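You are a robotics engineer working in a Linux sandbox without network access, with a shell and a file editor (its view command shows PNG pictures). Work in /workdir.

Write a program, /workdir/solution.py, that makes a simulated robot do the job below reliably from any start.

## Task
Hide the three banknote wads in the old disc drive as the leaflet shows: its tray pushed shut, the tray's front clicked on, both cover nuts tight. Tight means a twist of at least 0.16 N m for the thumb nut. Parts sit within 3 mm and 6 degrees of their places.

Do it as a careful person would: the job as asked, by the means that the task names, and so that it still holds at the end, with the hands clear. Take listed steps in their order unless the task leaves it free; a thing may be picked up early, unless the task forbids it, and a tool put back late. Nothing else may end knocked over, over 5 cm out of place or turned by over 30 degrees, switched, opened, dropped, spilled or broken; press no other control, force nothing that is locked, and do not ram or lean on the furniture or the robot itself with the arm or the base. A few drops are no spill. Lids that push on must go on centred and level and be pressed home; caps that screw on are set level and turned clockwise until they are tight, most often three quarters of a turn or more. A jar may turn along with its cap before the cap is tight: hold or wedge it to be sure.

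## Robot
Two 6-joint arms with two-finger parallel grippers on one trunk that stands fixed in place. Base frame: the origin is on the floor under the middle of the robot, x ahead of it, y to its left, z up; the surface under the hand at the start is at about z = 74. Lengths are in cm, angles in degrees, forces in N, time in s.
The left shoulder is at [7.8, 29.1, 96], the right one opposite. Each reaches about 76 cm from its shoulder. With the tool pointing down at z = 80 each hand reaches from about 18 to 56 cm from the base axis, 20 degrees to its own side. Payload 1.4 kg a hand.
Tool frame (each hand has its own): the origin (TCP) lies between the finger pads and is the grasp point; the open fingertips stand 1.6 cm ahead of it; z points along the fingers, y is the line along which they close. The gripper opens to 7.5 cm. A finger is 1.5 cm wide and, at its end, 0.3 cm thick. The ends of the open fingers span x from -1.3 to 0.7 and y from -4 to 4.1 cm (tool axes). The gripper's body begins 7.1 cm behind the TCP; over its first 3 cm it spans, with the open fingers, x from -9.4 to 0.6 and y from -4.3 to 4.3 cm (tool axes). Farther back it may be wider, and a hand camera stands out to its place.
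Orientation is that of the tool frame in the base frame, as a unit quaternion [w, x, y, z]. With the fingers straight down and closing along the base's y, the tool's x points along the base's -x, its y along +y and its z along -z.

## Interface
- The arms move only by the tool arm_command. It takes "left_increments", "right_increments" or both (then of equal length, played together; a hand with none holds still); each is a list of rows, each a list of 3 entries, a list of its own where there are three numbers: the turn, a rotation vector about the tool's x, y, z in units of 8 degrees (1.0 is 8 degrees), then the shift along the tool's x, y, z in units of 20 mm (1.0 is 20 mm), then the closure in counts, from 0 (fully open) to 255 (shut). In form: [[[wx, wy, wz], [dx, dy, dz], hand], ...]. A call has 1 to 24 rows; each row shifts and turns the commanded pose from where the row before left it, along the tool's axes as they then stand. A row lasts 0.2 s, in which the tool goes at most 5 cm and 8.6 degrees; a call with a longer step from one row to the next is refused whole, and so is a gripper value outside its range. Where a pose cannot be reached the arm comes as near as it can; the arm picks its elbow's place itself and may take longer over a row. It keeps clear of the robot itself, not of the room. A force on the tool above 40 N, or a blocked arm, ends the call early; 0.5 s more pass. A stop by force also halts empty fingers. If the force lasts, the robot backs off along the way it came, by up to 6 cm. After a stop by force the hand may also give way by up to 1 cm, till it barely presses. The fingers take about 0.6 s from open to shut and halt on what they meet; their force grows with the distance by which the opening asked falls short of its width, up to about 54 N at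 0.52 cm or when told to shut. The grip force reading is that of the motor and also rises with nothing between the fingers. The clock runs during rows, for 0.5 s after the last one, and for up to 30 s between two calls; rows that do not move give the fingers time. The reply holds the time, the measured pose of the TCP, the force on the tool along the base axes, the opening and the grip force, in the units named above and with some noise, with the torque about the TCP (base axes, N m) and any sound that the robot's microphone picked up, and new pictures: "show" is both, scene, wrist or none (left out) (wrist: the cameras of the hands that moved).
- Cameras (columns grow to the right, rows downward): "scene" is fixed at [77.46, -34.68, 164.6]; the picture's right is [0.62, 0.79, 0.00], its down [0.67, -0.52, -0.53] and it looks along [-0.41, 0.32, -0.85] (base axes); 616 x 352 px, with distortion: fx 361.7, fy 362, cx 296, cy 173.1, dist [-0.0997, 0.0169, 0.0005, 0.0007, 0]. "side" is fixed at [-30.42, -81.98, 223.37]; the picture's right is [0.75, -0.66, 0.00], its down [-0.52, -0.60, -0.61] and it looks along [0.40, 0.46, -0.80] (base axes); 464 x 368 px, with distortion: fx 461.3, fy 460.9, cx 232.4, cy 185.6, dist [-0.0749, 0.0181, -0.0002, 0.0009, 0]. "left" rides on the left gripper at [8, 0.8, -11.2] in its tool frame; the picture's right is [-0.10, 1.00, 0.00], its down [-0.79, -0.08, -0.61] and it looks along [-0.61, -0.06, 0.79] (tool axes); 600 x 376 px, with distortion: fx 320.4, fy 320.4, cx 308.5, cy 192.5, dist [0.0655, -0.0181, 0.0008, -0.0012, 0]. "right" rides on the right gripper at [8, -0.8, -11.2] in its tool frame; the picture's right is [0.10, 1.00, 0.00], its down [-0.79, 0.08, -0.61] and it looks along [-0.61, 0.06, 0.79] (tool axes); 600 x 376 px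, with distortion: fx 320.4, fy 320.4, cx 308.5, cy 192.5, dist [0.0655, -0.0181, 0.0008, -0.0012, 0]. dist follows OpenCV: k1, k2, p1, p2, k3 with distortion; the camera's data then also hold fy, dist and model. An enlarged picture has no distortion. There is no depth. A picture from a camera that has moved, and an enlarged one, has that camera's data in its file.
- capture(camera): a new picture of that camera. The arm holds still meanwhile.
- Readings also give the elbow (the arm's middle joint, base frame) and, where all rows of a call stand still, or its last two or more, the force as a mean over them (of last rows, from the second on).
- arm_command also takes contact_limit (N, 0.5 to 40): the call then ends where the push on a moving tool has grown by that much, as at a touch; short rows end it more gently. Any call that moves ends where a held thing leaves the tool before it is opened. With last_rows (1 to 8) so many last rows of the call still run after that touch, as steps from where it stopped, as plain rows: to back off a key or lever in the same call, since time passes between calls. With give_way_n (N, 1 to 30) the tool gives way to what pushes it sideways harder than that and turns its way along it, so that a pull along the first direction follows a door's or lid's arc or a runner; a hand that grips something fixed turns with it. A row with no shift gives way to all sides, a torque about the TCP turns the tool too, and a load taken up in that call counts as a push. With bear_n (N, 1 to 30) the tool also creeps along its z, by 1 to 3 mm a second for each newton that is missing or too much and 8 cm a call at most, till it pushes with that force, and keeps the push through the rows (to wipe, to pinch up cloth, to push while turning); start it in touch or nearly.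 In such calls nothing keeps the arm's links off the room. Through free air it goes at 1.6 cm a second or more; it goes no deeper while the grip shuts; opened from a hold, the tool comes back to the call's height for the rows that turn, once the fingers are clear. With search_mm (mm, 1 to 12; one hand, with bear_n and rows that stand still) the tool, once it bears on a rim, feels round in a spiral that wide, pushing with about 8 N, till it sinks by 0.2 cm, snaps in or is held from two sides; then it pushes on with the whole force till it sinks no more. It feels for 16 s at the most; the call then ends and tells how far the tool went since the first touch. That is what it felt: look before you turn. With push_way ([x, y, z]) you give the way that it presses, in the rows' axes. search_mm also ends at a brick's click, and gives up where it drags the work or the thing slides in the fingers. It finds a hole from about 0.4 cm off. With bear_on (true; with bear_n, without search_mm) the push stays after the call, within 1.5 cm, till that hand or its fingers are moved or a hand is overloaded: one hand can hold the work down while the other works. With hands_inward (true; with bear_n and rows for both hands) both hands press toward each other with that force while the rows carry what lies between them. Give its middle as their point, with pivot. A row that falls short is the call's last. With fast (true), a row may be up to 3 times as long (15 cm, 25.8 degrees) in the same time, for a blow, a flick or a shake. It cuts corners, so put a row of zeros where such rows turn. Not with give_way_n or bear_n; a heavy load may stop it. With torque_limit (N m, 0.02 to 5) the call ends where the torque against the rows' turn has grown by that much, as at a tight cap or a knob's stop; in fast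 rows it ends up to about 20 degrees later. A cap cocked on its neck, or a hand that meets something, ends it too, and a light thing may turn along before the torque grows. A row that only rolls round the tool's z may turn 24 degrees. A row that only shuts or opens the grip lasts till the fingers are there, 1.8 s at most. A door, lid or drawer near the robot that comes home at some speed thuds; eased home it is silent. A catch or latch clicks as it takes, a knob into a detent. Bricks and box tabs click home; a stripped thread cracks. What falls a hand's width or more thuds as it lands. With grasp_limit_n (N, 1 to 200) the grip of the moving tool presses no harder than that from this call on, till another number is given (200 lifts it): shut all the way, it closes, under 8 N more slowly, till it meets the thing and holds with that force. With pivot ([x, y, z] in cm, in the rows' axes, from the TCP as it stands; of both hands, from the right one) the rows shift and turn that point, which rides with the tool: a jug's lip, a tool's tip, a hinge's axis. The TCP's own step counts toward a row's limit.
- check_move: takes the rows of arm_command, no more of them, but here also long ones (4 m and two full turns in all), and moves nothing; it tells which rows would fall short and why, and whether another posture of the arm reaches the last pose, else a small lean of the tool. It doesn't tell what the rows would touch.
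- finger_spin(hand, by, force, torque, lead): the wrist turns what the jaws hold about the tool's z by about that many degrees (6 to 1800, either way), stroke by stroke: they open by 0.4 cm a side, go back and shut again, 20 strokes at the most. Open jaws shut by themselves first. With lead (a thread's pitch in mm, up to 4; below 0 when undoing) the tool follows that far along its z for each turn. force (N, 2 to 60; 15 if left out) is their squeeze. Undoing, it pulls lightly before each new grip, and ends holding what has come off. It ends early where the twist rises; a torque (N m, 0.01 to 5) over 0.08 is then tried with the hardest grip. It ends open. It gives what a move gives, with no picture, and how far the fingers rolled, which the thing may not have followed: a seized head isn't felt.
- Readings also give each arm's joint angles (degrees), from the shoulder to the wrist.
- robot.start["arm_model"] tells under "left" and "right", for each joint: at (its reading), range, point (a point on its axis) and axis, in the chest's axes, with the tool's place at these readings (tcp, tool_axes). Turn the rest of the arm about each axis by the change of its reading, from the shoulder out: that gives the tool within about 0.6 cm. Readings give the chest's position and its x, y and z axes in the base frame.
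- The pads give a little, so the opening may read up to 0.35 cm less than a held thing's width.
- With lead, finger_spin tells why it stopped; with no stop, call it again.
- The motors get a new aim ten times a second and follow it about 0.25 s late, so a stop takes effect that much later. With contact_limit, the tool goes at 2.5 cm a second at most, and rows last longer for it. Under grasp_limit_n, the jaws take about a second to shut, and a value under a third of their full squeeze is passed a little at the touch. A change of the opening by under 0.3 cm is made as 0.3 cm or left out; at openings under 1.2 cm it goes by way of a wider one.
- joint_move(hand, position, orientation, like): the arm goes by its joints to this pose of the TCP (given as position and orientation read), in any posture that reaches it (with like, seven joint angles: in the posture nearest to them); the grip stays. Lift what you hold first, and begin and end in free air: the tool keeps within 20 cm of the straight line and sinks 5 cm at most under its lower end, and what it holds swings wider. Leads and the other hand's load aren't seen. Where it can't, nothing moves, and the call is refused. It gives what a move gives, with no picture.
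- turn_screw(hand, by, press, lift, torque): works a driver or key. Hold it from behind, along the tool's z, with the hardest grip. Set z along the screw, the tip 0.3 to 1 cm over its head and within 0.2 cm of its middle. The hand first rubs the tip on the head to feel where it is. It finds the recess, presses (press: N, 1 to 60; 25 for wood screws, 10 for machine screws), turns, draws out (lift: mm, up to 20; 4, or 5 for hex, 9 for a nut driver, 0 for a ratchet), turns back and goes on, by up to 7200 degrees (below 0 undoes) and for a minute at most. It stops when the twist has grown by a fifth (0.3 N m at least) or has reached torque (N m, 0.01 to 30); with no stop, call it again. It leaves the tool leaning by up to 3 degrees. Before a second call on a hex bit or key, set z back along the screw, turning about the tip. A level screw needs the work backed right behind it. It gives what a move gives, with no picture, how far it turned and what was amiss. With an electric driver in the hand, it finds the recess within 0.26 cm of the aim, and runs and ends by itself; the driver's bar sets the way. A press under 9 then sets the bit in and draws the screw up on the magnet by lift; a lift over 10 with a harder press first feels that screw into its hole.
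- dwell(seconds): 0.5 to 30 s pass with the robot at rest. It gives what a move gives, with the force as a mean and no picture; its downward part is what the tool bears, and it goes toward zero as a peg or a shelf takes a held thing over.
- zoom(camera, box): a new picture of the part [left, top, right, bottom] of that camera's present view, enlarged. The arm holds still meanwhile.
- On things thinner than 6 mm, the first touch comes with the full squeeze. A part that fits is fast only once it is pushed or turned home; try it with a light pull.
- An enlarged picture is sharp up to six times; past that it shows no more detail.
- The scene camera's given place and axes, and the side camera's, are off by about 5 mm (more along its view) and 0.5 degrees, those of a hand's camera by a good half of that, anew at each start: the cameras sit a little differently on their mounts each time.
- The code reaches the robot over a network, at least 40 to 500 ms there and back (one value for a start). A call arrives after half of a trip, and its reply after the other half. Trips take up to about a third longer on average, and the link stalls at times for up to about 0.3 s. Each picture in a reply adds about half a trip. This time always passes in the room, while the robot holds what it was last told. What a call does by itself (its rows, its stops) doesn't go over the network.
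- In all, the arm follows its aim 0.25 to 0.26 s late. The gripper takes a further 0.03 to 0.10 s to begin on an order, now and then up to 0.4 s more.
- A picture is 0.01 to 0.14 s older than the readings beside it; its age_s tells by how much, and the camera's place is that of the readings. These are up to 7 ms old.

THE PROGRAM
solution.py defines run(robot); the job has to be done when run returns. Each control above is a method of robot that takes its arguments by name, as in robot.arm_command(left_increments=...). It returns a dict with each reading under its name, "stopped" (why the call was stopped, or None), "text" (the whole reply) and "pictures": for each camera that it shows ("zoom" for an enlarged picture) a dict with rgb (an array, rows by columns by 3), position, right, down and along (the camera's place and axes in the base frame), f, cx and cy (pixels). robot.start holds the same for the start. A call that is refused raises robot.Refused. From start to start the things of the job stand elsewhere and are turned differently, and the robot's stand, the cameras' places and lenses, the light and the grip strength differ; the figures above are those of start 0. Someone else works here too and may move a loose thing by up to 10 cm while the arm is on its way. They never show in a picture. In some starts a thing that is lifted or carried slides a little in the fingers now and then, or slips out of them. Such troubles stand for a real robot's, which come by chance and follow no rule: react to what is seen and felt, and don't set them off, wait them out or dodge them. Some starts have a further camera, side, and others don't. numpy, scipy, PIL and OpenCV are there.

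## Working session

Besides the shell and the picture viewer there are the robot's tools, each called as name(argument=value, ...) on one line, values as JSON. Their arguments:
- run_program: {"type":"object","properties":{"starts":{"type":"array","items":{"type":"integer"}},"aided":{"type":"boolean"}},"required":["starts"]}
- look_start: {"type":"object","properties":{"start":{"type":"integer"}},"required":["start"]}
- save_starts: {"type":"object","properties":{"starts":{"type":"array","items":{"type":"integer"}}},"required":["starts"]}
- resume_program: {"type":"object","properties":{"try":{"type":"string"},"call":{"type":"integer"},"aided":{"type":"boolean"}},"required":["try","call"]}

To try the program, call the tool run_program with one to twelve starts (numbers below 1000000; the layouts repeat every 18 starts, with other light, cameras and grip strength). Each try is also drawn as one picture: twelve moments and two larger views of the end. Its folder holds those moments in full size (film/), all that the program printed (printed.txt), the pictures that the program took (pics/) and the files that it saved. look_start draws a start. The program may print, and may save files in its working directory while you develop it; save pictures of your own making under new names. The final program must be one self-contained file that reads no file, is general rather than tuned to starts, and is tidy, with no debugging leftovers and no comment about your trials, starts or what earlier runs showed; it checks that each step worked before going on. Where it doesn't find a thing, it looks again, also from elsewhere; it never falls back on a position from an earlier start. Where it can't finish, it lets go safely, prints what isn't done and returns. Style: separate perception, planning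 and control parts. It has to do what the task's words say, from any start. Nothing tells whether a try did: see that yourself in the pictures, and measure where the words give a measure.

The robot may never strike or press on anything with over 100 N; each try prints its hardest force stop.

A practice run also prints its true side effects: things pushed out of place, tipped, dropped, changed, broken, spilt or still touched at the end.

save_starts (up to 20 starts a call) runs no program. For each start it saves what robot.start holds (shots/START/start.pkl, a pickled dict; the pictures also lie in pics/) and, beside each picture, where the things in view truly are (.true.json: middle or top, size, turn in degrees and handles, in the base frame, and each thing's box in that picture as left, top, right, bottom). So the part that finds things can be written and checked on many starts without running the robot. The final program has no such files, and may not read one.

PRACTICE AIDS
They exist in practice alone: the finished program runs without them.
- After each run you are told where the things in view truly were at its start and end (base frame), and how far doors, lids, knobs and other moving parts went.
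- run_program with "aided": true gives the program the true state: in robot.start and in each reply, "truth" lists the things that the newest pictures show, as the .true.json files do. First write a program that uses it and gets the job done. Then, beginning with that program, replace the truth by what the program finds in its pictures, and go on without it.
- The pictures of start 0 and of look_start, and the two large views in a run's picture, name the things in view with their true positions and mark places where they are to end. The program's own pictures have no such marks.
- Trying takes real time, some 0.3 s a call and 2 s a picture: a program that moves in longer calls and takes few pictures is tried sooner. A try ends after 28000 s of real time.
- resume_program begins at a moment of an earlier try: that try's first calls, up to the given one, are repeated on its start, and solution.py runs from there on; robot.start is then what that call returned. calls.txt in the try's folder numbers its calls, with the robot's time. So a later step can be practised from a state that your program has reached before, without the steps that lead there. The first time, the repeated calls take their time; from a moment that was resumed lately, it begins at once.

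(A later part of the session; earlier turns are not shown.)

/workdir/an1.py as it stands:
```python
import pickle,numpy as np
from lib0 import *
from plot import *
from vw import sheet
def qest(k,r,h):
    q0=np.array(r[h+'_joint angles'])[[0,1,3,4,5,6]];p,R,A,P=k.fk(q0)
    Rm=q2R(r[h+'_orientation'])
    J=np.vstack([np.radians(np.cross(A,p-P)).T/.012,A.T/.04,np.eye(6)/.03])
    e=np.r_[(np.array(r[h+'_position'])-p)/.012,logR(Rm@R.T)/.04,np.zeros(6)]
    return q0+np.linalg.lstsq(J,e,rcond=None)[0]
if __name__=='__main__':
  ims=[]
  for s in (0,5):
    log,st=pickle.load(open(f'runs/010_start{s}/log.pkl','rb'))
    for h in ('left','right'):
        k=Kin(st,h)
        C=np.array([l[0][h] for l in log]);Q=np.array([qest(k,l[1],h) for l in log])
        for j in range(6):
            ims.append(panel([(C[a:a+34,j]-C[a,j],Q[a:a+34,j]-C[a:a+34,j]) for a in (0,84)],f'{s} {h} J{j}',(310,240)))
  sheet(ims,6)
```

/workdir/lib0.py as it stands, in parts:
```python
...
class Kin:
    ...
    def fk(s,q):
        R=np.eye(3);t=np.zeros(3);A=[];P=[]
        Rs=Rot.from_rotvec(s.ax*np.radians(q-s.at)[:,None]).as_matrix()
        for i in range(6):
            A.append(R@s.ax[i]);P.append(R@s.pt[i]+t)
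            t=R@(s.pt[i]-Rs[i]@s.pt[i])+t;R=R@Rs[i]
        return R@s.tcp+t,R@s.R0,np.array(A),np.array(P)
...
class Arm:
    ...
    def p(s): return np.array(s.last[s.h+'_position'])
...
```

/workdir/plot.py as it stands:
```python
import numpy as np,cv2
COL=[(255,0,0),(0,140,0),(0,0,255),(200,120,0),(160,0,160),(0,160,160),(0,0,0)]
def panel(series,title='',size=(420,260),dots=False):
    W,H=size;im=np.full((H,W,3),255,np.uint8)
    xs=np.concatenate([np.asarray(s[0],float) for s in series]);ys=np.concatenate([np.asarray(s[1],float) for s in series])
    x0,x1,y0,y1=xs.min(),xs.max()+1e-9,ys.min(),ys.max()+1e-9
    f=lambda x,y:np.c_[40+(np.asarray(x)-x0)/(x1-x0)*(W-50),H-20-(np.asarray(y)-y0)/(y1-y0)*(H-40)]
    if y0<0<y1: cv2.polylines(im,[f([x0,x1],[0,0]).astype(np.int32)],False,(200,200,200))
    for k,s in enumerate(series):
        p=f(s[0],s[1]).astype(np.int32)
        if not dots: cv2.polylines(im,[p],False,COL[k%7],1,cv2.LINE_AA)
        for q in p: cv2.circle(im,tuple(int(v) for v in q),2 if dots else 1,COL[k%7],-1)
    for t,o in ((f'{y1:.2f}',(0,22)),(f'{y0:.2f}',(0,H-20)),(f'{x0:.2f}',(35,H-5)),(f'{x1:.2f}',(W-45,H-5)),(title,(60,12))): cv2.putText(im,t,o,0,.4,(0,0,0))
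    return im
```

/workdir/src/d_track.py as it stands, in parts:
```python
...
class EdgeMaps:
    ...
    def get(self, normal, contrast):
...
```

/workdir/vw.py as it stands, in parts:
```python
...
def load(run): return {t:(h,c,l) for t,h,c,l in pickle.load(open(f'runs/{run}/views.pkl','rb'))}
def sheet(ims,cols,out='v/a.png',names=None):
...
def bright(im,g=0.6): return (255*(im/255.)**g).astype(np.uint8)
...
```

```bash
cd /workdir
cat > an2.py <<'EOF'
from an1 import *
from scipy.optimize import least_squares
ims=[]
for s in (0,12,5):
    log,st=pickle.load(open(f'runs/010_start{s}/log.pkl','rb'))
    for h in ('left','right'):
        k=Kin(st,h)
        C=np.array([l[0][h] for l in log]);Q=np.array([qest(k,l[1],h) for l in log])
        for j in range(6):
            x=(C[1:,j]-Q[:-1,j]);y=Q[1:,j]-Q[:-1,j];m=abs(x)<2.5
            a=np.arange(len(x))<83
            if h=='left' or s==5: ims.append(panel([(x[m&a],(x-y)[m&a]),(x[m&~a],(x-y)[m&~a])],f'{s} {h} J{j}',(310,240),True))
        for a in (slice(1,84),slice(85,168)):
            i=np.arange(168)[a];X=C[i]-Q[i-1];Y=Q[i]-Q[i-1]
            f=lambda p:X-np.clip((X-p[6:12])*p[12:],-p[:6],p[:6])-p[6:12]-Y
            r=least_squares(lambda p:f(p).ravel(),np.r_[np.full(6,.4),np.zeros(6),np.ones(6)*.9],loss='soft_l1',f_scale=.1)
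            e=f(r.x);p,R,A,P=k.fk(Q[i[0]]);J=np.radians(np.cross(A,p-P)).T
            print(s,h,r.x[:6],r.x[6:12],r.x[12:],'rms',e.std(0),(e@J.T).std(0))
sheet(ims,6)
EOF
python3 an2.py
```

```text
0 left [0.32 0.97 0.53 0.41 0.4  0.42] [-0.   -0.17  0.09 -0.17  0.02  0.06] [0.76 0.89 0.8  0.55 0.77 0.79] rms [0.09 0.12 0.17 0.15 0.1  0.11] [0.08 0.05 0.07]
0 left [0.33 0.98 0.41 0.42 0.35 0.39] [-0.02 -0.15 -0.03 -0.22  0.05  0.07] [0.72 0.95 0.88 0.5  0.8  0.84] rms [0.08 0.1  0.19 0.18 0.13 0.09] [0.08 0.06 0.11]
0 right [0.26 0.83 0.42 0.32 0.45 0.37] [-0.   -0.2   0.13 -0.16  0.03  0.02] [0.6  0.94 0.81 0.53 0.83 0.73] rms [0.08 0.11 0.13 0.17 0.12 0.11] [0.07 0.05 0.06]
0 right [0.25 1.07 0.57 0.3  0.47 0.29] [-0.01 -0.07 -0.05 -0.13  0.16  0.05] [0.69 0.96 0.84 0.56 0.77 0.76] rms [0.08 0.1  0.18 0.2  0.13 0.12] [0.1  0.07 0.11]
12 left [0.31 0.81 0.53 0.4  0.4  0.42] [ 0.04 -0.13  0.05 -0.14 -0.05  0.05] [0.68 0.94 0.79 0.68 0.64 0.73] rms [0.09 0.06 0.11 0.14 0.11 0.11] [0.07 0.05 0.05]
12 left [0.3  1.03 0.52 0.5  0.37 0.41] [ 0.03 -0.14  0.07 -0.22  0.02  0.05] [0.78 0.95 0.77 0.5  0.91 0.78] rms [0.09 0.08 0.15 0.14 0.12 0.09] [0.09 0.07 0.11]
12 right [0.32 0.72 0.45 0.36 0.47 0.35] [ 0.06 -0.11 -0.02 -0.07  0.03  0.03] [0.7  0.95 0.76 0.73 0.84 0.85] rms [0.09 0.08 0.12 0.16 0.09 0.11] [0.07 0.05 0.05]
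12 right [0.3  0.94 0.47 0.32 0.45 0.32] [ 0.01 -0.29  0.21 -0.26  0.07  0.01] [0.79 0.95 0.74 0.89 0.77 0.74] rms [0.07 0.08 0.17 0.14 0.12 0.11] [0.07 0.05 0.09]
5 left [0.26 0.69 0.4  0.28 0.42 0.34] [ 0.    0.03 -0.07 -0.11 -0.13 -0.04] [0.65 0.93 0.9  0.94 0.86 0.73] rms [0.1  0.08 0.14 0.15 0.12 0.13] [0.07 0.06 0.06]
5 left [0.25 1.04 0.53 0.32 0.45 0.31] [ 0.02  0.03  0.   -0.22 -0.09 -0.01] [0.76 0.93 0.58 0.75 0.93 0.89] rms [0.08 0.11 0.19 0.18 0.14 0.09] [0.09 0.07 0.13]
5 right [0.29 0.73 0.54 0.37 0.48 0.41] [ 0.05 -0.   -0.02 -0.05  0.03 -0.02] [0.76 0.95 0.84 0.61 0.81 0.86] rms [0.09 0.09 0.14 0.16 0.09 0.12] [0.07 0.06 0.07]
5 right [0.31 0.93 0.69 0.53 0.5  0.52] [ 0.05 -0.05 -0.12 -0.12  0.03 -0.03] [0.77 0.94 0.71 0.51 0.86 0.72] rms [0.08 0.11 0.19 0.21 0.11 0.1 ] [0.09 0.07 0.11]
```

View /workdir/v/a.png

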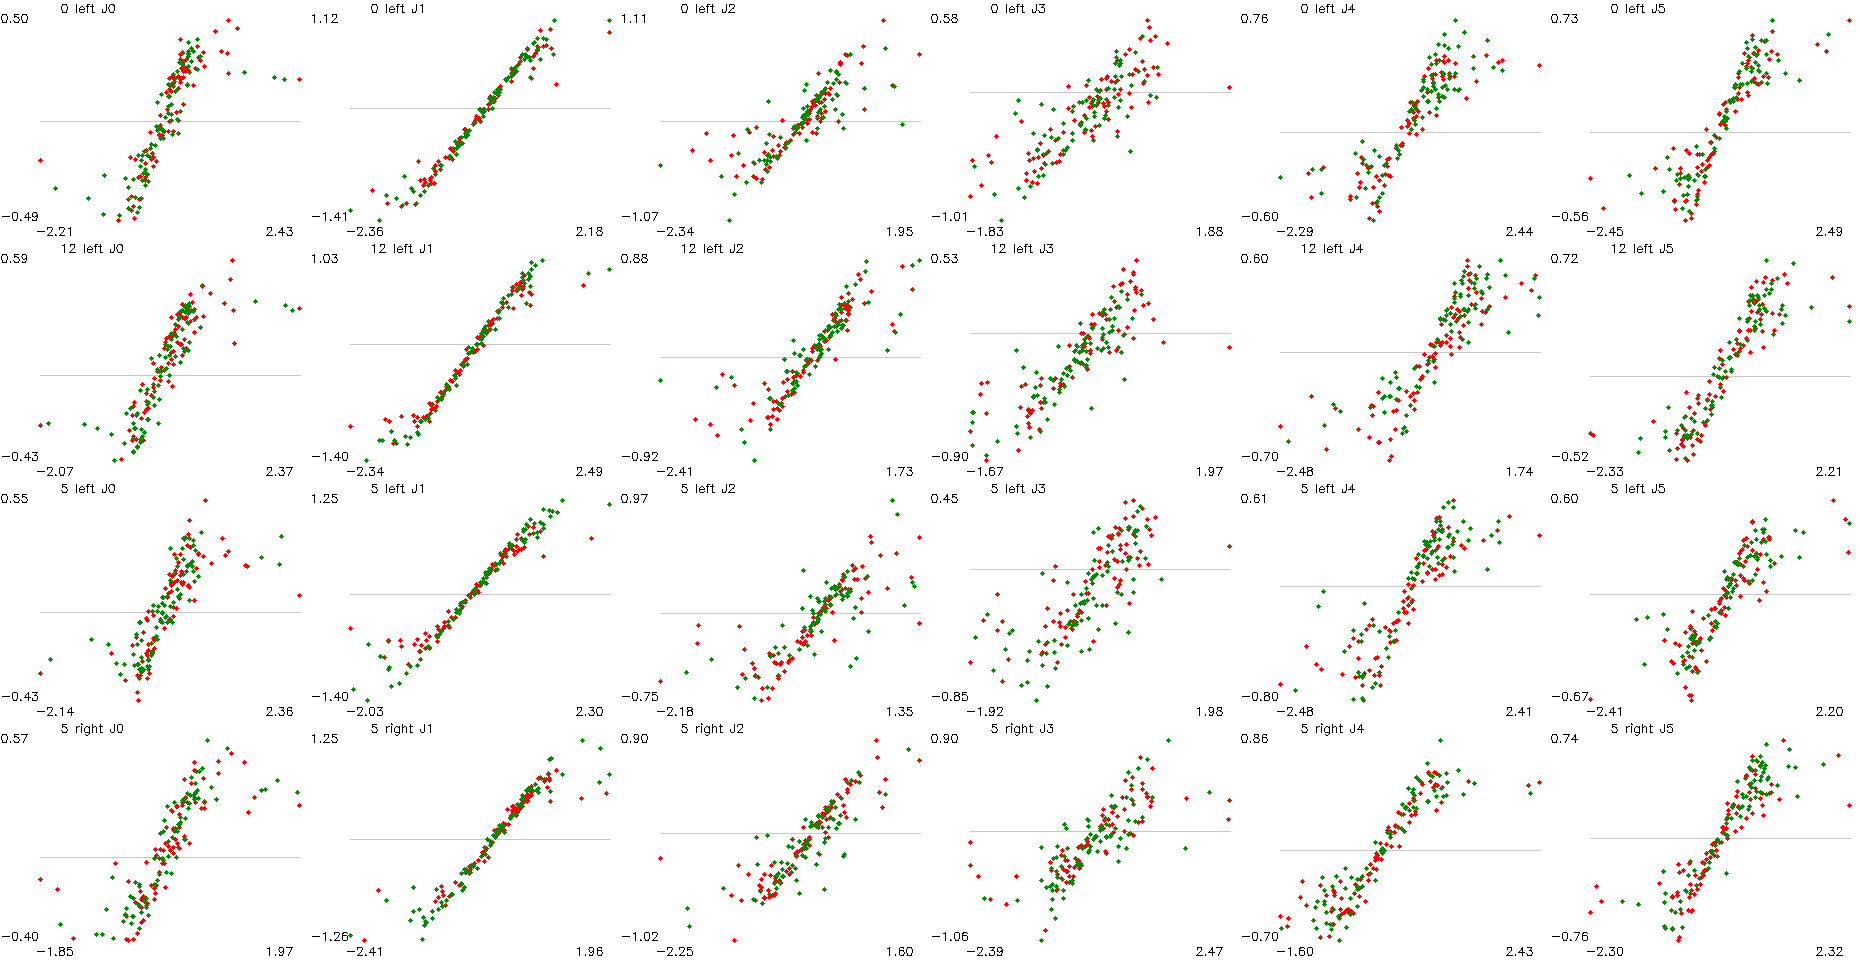

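```bash
cd /workdir && cat > an3.py <<'EOF'
from an1 import *
ims=[]
for s in (0,12,5):
    log,st=pickle.load(open(f'runs/010_start{s}/log.pkl','rb'))
    for h in ('left','right'):
        k=Kin(st,h)
        C=np.array([l[0][h] for l in log]);Q=np.array([qest(k,l[1],h) for l in log]);T=[]
        for q,l in zip(Q,log):
            p,R,A,P=k.fk(q);T.append(np.cross(A,p-P)@l[1][h+'_contact_force']/100+A@l[1][h+'_wrist_torque'])
        T=np.array(T);L=np.radians(C-Q)
        for a in (slice(0,84),slice(84,168)):
            print(s,h,np.array([np.polyfit(L[a,j],T[a,j],1)[0] for j in range(6)]),np.array([np.corrcoef(L[a,j],T[a,j])[0,1] for j in range(6)]))
        if h=='left':
            for j in range(6): ims.append(panel([(np.degrees(L[:84,j]),T[:84,j]),(np.degrees(L[84:,j]),T[84:,j])],f'{s} {h} J{j}',(310,240),True))
sheet(ims,6)
EOF
python3 an3.py
```

```text
0 left [-10.31  -4.86 -48.07 -21.72  -3.47  -2.68] [-0.25 -0.2  -0.58 -0.34 -0.21 -0.4 ]
0 left [-22.7  -12.23 -29.84 -16.39   1.78  -3.8 ] [-0.39 -0.33 -0.29 -0.17  0.13 -0.44]
0 right [-20.01  -6.42 -19.53 -16.56  -1.35  -2.77] [-0.35 -0.26 -0.21 -0.27 -0.09 -0.43]
0 right [-20.18  -6.82 -34.47   1.37   0.03  -2.07] [-0.3  -0.23 -0.34  0.01  0.   -0.21]
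12 left [-19.43  -6.42 -54.9  -15.36   2.97  -3.75] [-0.39 -0.19 -0.6  -0.22  0.17 -0.5 ]
12 left [-17.82  -9.39 -65.22 -17.05   3.45  -4.08] [-0.28 -0.24 -0.54 -0.15  0.22 -0.51]
12 right [-21.74  -7.41 -26.7  -15.56  -0.35  -2.77] [-0.47 -0.23 -0.31 -0.28 -0.02 -0.37]
12 right [-23.09  -4.   -38.09  -5.73   1.17  -2.85] [-0.38 -0.12 -0.32 -0.06  0.09 -0.32]
5 left [-18.72  -1.15 -33.05 -30.41   0.57  -4.53] [-0.36 -0.04 -0.38 -0.4   0.04 -0.55]
5 left [-20.69  -9.9  -45.01 -17.79   0.04  -2.24] [-0.27 -0.27 -0.38 -0.2   0.   -0.24]
5 right [-17.52  -3.99 -20.52  -0.81  -1.33  -3.09] [-0.4  -0.14 -0.29 -0.01 -0.1  -0.47]
5 right [-20.77 -13.03 -15.04 -37.61   2.08  -2.7 ] [-0.33 -0.3  -0.12 -0.46  0.16 -0.4 ]
```

```bash
cd /workdir && python3 - <<'EOF'
import pickle,numpy as np
from vw import *
ims=[];names=[]
for s in range(0,18,3):
    st=pickle.load(open(f'shots/{s}/start.pkl','rb'))
    for c in ('scene','left','right'):
        ims.append(cv2.resize(st['pictures'][c]['rgb'],None,fx=.75,fy=.75,interpolation=cv2.INTER_AREA));names.append(f'{s} {c}')
print({k:(v if k!='rgb' else v.shape) for k,v in st['pictures']['left'].items()})
sheet(ims,3,'v/a.png',names)
EOF
```

```text
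{'position': array([ 21.28,  16.97, 113.46]), 'right': array([ 0.0981,  0.9952, -0.0059]), 'down': array([ 0.788 , -0.074 ,  0.6112]), 'along': array([ 0.6078, -0.0646, -0.7914]), 'f': 320.4, 'cx': 308.5, 'cy': 192.5, 'fy': 320.4, 'dist': array([ 0.0655, -0.0181,  0.0008, -0.0012,  0.    ]), 'model': 'radial', 'age_s': 0.028, 'rgb': (376, 600, 3)}
```

View /workdir/v/a.png

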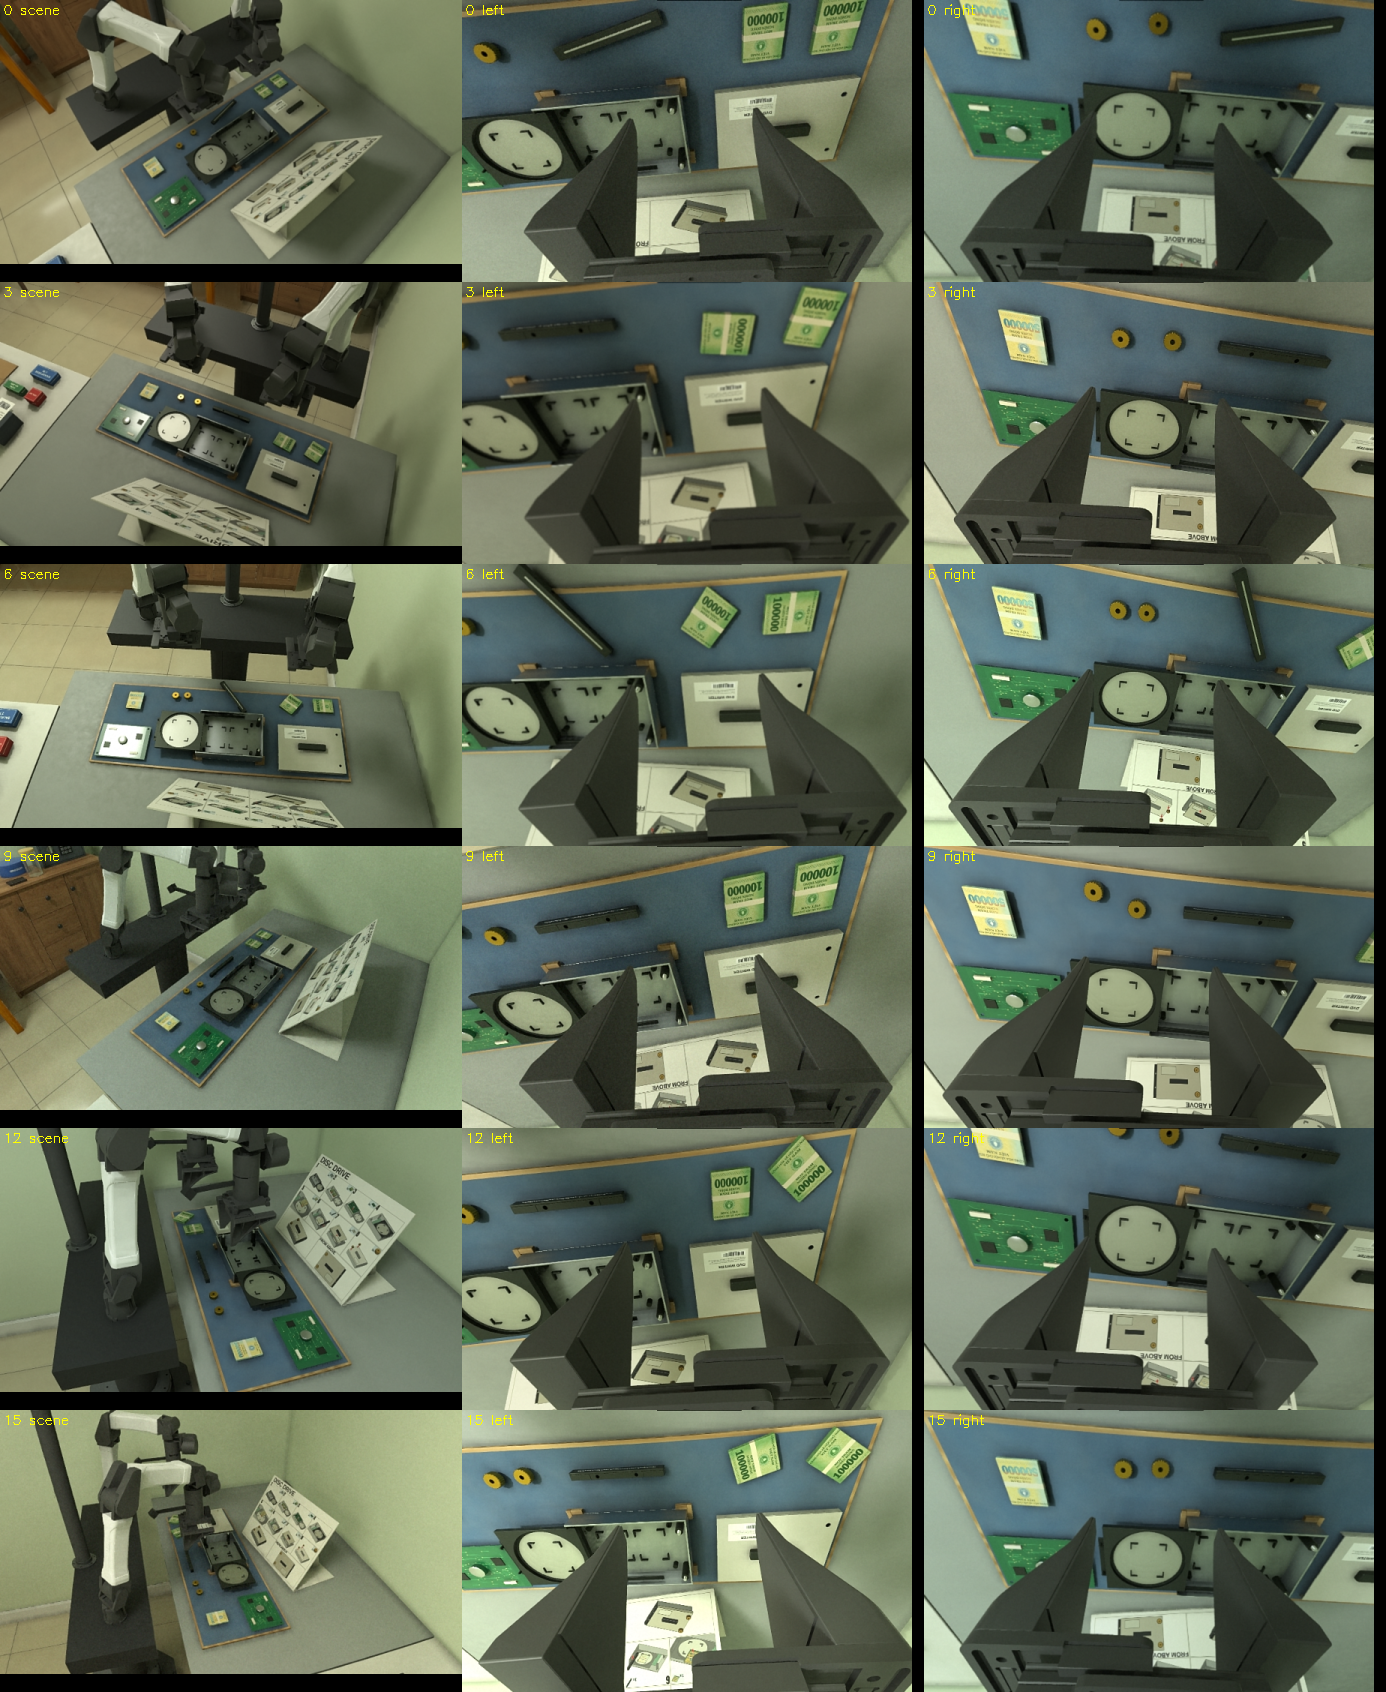

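```bash
cd /workdir && python3 - <<'EOF'
import pickle,numpy as np
for s in range(18):
    st=pickle.load(open(f'shots/{s}/start.pkl','rb'))
    print(s,[(c,p.get('model'),p['rgb'].shape[:2],round(p['f']),np.round(p.get('dist',[0])[0],3)) for c,p in st['pictures'].items()], st['chest position'],st['left_position'],st['right_position'])
from vw import *
V=load('007_start1')
O=np.array([38.3,-7,74.8])
from pmodel import *
cams=pickle.load(open('cams.pkl','rb'));print([k for k in cams if k[0]==1])
ims=[]
st=pickle.load(open('shots/9/start.pkl','rb'))
for c in ('left','right'): ims.append(cv2.resize(bright(st['pictures'][c]['rgb'][90:220,(60 if c=='left' else 280):][:,:270]),None,fx=3,fy=3,interpolation=cv2.INTER_CUBIC))
for t in ('drive45','tray90t','Ldrive-80t','Ldrive-30t'):
    ims.append(cv2.resize(bright(V[t][1]['rgb'][:290]),None,fx=1.35,fy=1.35,interpolation=cv2.INTER_CUBIC))
sheet(ims,2)
EOF
```

```text
0 [('scene', 'radial', (352, 616), 362, np.float64(-0.1)), ('right', 'radial', (376, 600), 320, np.float64(0.066)), ('left', 'radial', (376, 600), 320, np.float64(0.066)), ('side', 'radial', (368, 464), 461, np.float64(-0.075))] [0.01, -0.01, 96.01] [29.86, 14.84, 97.16] [31.38, -11.03, 97.13]
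1 [('scene', 'radial', (352, 616), 368, np.float64(-0.1)), ('right', 'radial', (376, 600), 320, np.float64(0.066)), ('left', 'radial', (376, 600), 320, np.float64(0.066)), ('side', 'radial', (368, 464), 394, np.float64(-0.075))] [0.02, -0.01, 96.01] [25.49, 9.33, 101.19] [32.48, -22.34, 100.25]
2 [('scene', 'radial', (352, 616), 451, np.float64(-0.1)), ('right', 'radial', (376, 600), 320, np.float64(0.066)), ('left', 'radial', (376, 600), 320, np.float64(0.066)), ('side', 'radial', (368, 464), 333, np.float64(-0.075))] [-0.01, 0.0, 96.01] [25.87, 9.39, 100.8] [28.39, -17.58, 99.74]
3 [('scene', 'radial', (352, 616), 390, np.float64(-0.1)), ('right', 'radial', (376, 600), 320, np.float64(0.066)), ('left', 'radial', (376, 600), 320, np.float64(0.066)), ('side', 'radial', (368, 464), 341, np.float64(-0.075))] [-0.0, -0.02, 96.0] [33.88, 20.56, 97.06] [31.46, -11.36, 97.08]
4 [('scene', 'radial', (352, 616), 406, np.float64(-0.1)), ('right', 'radial', (376, 600), 320, np.float64(0.066)), ('left', 'radial', (376, 600), 320, np.float64(0.066)), ('side', 'radial', (368, 464), 325, np.float64(-0.075))] [0.0, 0.01, 96.01] [27.9, 18.42, 100.2] [29.03, -41.79, 96.7]
5 [('scene', 'radial', (352, 616), 359, np.float64(-0.1)), ('right', 'radial', (376, 600), 320, np.float64(0.066)), ('left', 'radial', (376, 600), 320, np.float64(0.066)), ('side', 'radial', (368, 464), 408, np.float64(-0.075))] [0.01, 0.0, 96.01] [26.62, 6.62, 97.14] [29.52, -15.0, 100.97]
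6 [('scene', 'radial', (352, 616), 418, np.float64(-0.1)), ('right', 'radial', (376, 600), 320, np.float64(0.066)), ('left', 'radial', (376, 600), 320, np.float64(0.066)), ('side', 'radial', (368, 464), 461, np.float64(-0.075))] [0.01, -0.01, 96.0] [33.08, 21.6, 99.19] [30.55, -13.02, 100.46]
7 [('scene', 'radial', (352, 616), 451, np.float64(-0.1)), ('right', 'radial', (376, 600), 320, np.float64(0.066)), ('left', 'radial', (376, 600), 320, np.float64(0.066)), ('side', 'radial', (368, 464), 347, np.float64(-0.075))] [-0.01, -0.01, 96.02] [30.77, 12.66, 97.1] [30.03, -14.36, 97.03]
8 [('scene', 'radial', (352, 616), 451, np.float64(-0.1)), ('right', 'radial', (376, 600), 320, np.float64(0.066)), ('left', 'radial', (376, 600), 320, np.float64(0.066)), ('side', 'radial', (368, 464), 342, np.float64(-0.075))] [-0.02, 0.01, 95.99] [31.67, 11.1, 97.07] [27.92, -18.15, 103.28]
9 [('scene', 'radial', (352, 616), 351, np.float64(-0.1)), ('right', 'radial', (376, 600), 320, np.float64(0.066)), ('left', 'radial', (376, 600), 320, np.float64(0.066)), ('side', 'radial', (368, 464), 396, np.float64(-0.075))] [-0.01, -0.0, 95.99] [30.26, 13.7, 97.06] [31.01, -12.06, 97.1]
10 [('scene', 'radial', (352, 616), 446, np.float64(-0.1)), ('right', 'radial', (376, 600), 320, np.float64(0.066)), ('left', 'radial', (376, 600), 320, np.float64(0.066)), ('side', 'radial', (368, 464), 461, np.float64(-0.075))] [-0.01, -0.01, 95.99] [26.49, 6.4, 97.17] [29.86, -14.78, 97.1]
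11 [('scene', 'radial', (352, 616), 451, np.float64(-0.1)), ('right', 'radial', (376, 600), 320, np.float64(0.066)), ('left', 'radial', (376, 600), 320, np.float64(0.066)), ('side', 'radial', (368, 464), 353, np.float64(-0.075))] [0.0, -0.02, 96.01] [27.02, 4.66, 97.18] [29.94, -25.61, 97.09]
12 [('scene', 'radial', (352, 616), 451, np.float64(-0.1)), ('right', 'radial', (376, 600), 320, np.float64(0.066)), ('left', 'radial', (376, 600), 320, np.float64(0.066)), ('side', 'radial', (368, 464), 367, np.float64(-0.075))] [-0.0, 0.01, 96.01] [26.52, 7.01, 97.21] [32.67, -22.01, 97.06]
13 [('scene', 'radial', (352, 616), 340, np.float64(-0.1)), ('right', 'radial', (376, 600), 320, np.float64(0.066)), ('left', 'radial', (376, 600), 320, np.float64(0.066)), ('side', 'radial', (368, 464), 335, np.float64(-0.075))] [0.01, -0.03, 96.01] [30.13, 14.6, 97.1] [27.75, -43.95, 96.82]
14 [('scene', 'radial', (352, 616), 338, np.float64(-0.1)), ('right', 'radial', (376, 600), 320, np.float64(0.066)), ('left', 'radial', (376, 600), 320, np.float64(0.066)), ('side', 'radial', (368, 464), 461, np.float64(-0.075))] [-0.01, 0.0, 95.99] [30.16, 14.03, 99.96] [27.66, -44.11, 96.78]
15 [('scene', 'radial', (352, 616), 451, np.float64(-0.1)), ('right', 'radial', (376, 600), 320, np.float64(0.066)), ('left', 'radial', (376, 600), 320, np.float64(0.066)), ('side', 'radial', (368, 464), 454, np.float64(-0.075))] [-0.02, 0.01, 95.98] [29.18, 16.11, 102.28] [30.88, -12.41, 97.16]
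16 [('scene', 'radial', (352, 616), 451, np.float64(-0.1)), ('right', 'radial', (376, 600), 320, np.float64(0.066)), ('left', 'radial', (376, 600), 320, np.float64(0.066)), ('side', 'radial', (368, 464), 353, np.float64(-0.075))] [0.0, 0.0, 96.0] [25.44, 9.53, 100.43] [31.8, -10.49, 97.1]
17 [('scene', 'radial', (352, 616), 441, np.float64(-0.1)), ('right', 'radial', (376, 600), 320, np.float64(0.066)), ('left', 'radial', (376, 600), 320, np.float64(0.066)), ('side', 'radial', (368, 464), 451, np.float64(-0.075))] [0.01, -0.0, 95.99] [30.73, 12.09, 97.16] [30.15, -14.02, 97.08]
[(1, 'drive'), (1, 'drivez'), (1, 'driveb'), (1, 'drivebz'), (1, 'drive45'), (1, 'drive45z'), (1, 'drive90'), (1, 'drive90z'), (1, 'drive90t'), (1, 'drive90tz'), (1, 'drive130'), (1, 'drive130z'), (1, 'tray'), (1, 'trayz'), (1, 'tray90'), (1, 'tray90z'), (1, 'tray90t'), (1, 'tray90tz'), (1, 'tray0t'), (1, 'tray0tz'), (1, 'card'), (1, 'cardz'), (1, 'card60'), (1, 'card60z'), (1, 'card-60'), (1, 'card-60z'), (1, 'cardlow'), (1, 'cardlowz'), (1, 'slim'), (1, 'slimz'), (1, 'slim70'), (1, 'slim70z'), (1, 'nuts'), (1, 'nutsz'), (1, 'nuts70'), (1, 'nuts70z'), (1, 'front'), (1, 'frontz'), (1, 'front60'), (1, 'front60z'), (1, 'front130'), (1, 'front130z'), (1, 'cover'), (1, 'coverz'), (1, 'cover-60'), (1, 'cover-60z'), (1, 'cover80'), (1, 'cover80z'), (1, 'wads'), (1, 'wadsz'), (1, 'wads-60'), (1, 'wads-60z'), (1, 'Ldrive-80t'), (1, 'Ldrive-80tz'), (1, 'Ldrive-30t'), (1, 'Ldrive-30tz'), (1, 'Lfront-120'), (1, 'Lfront-120z')]
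```

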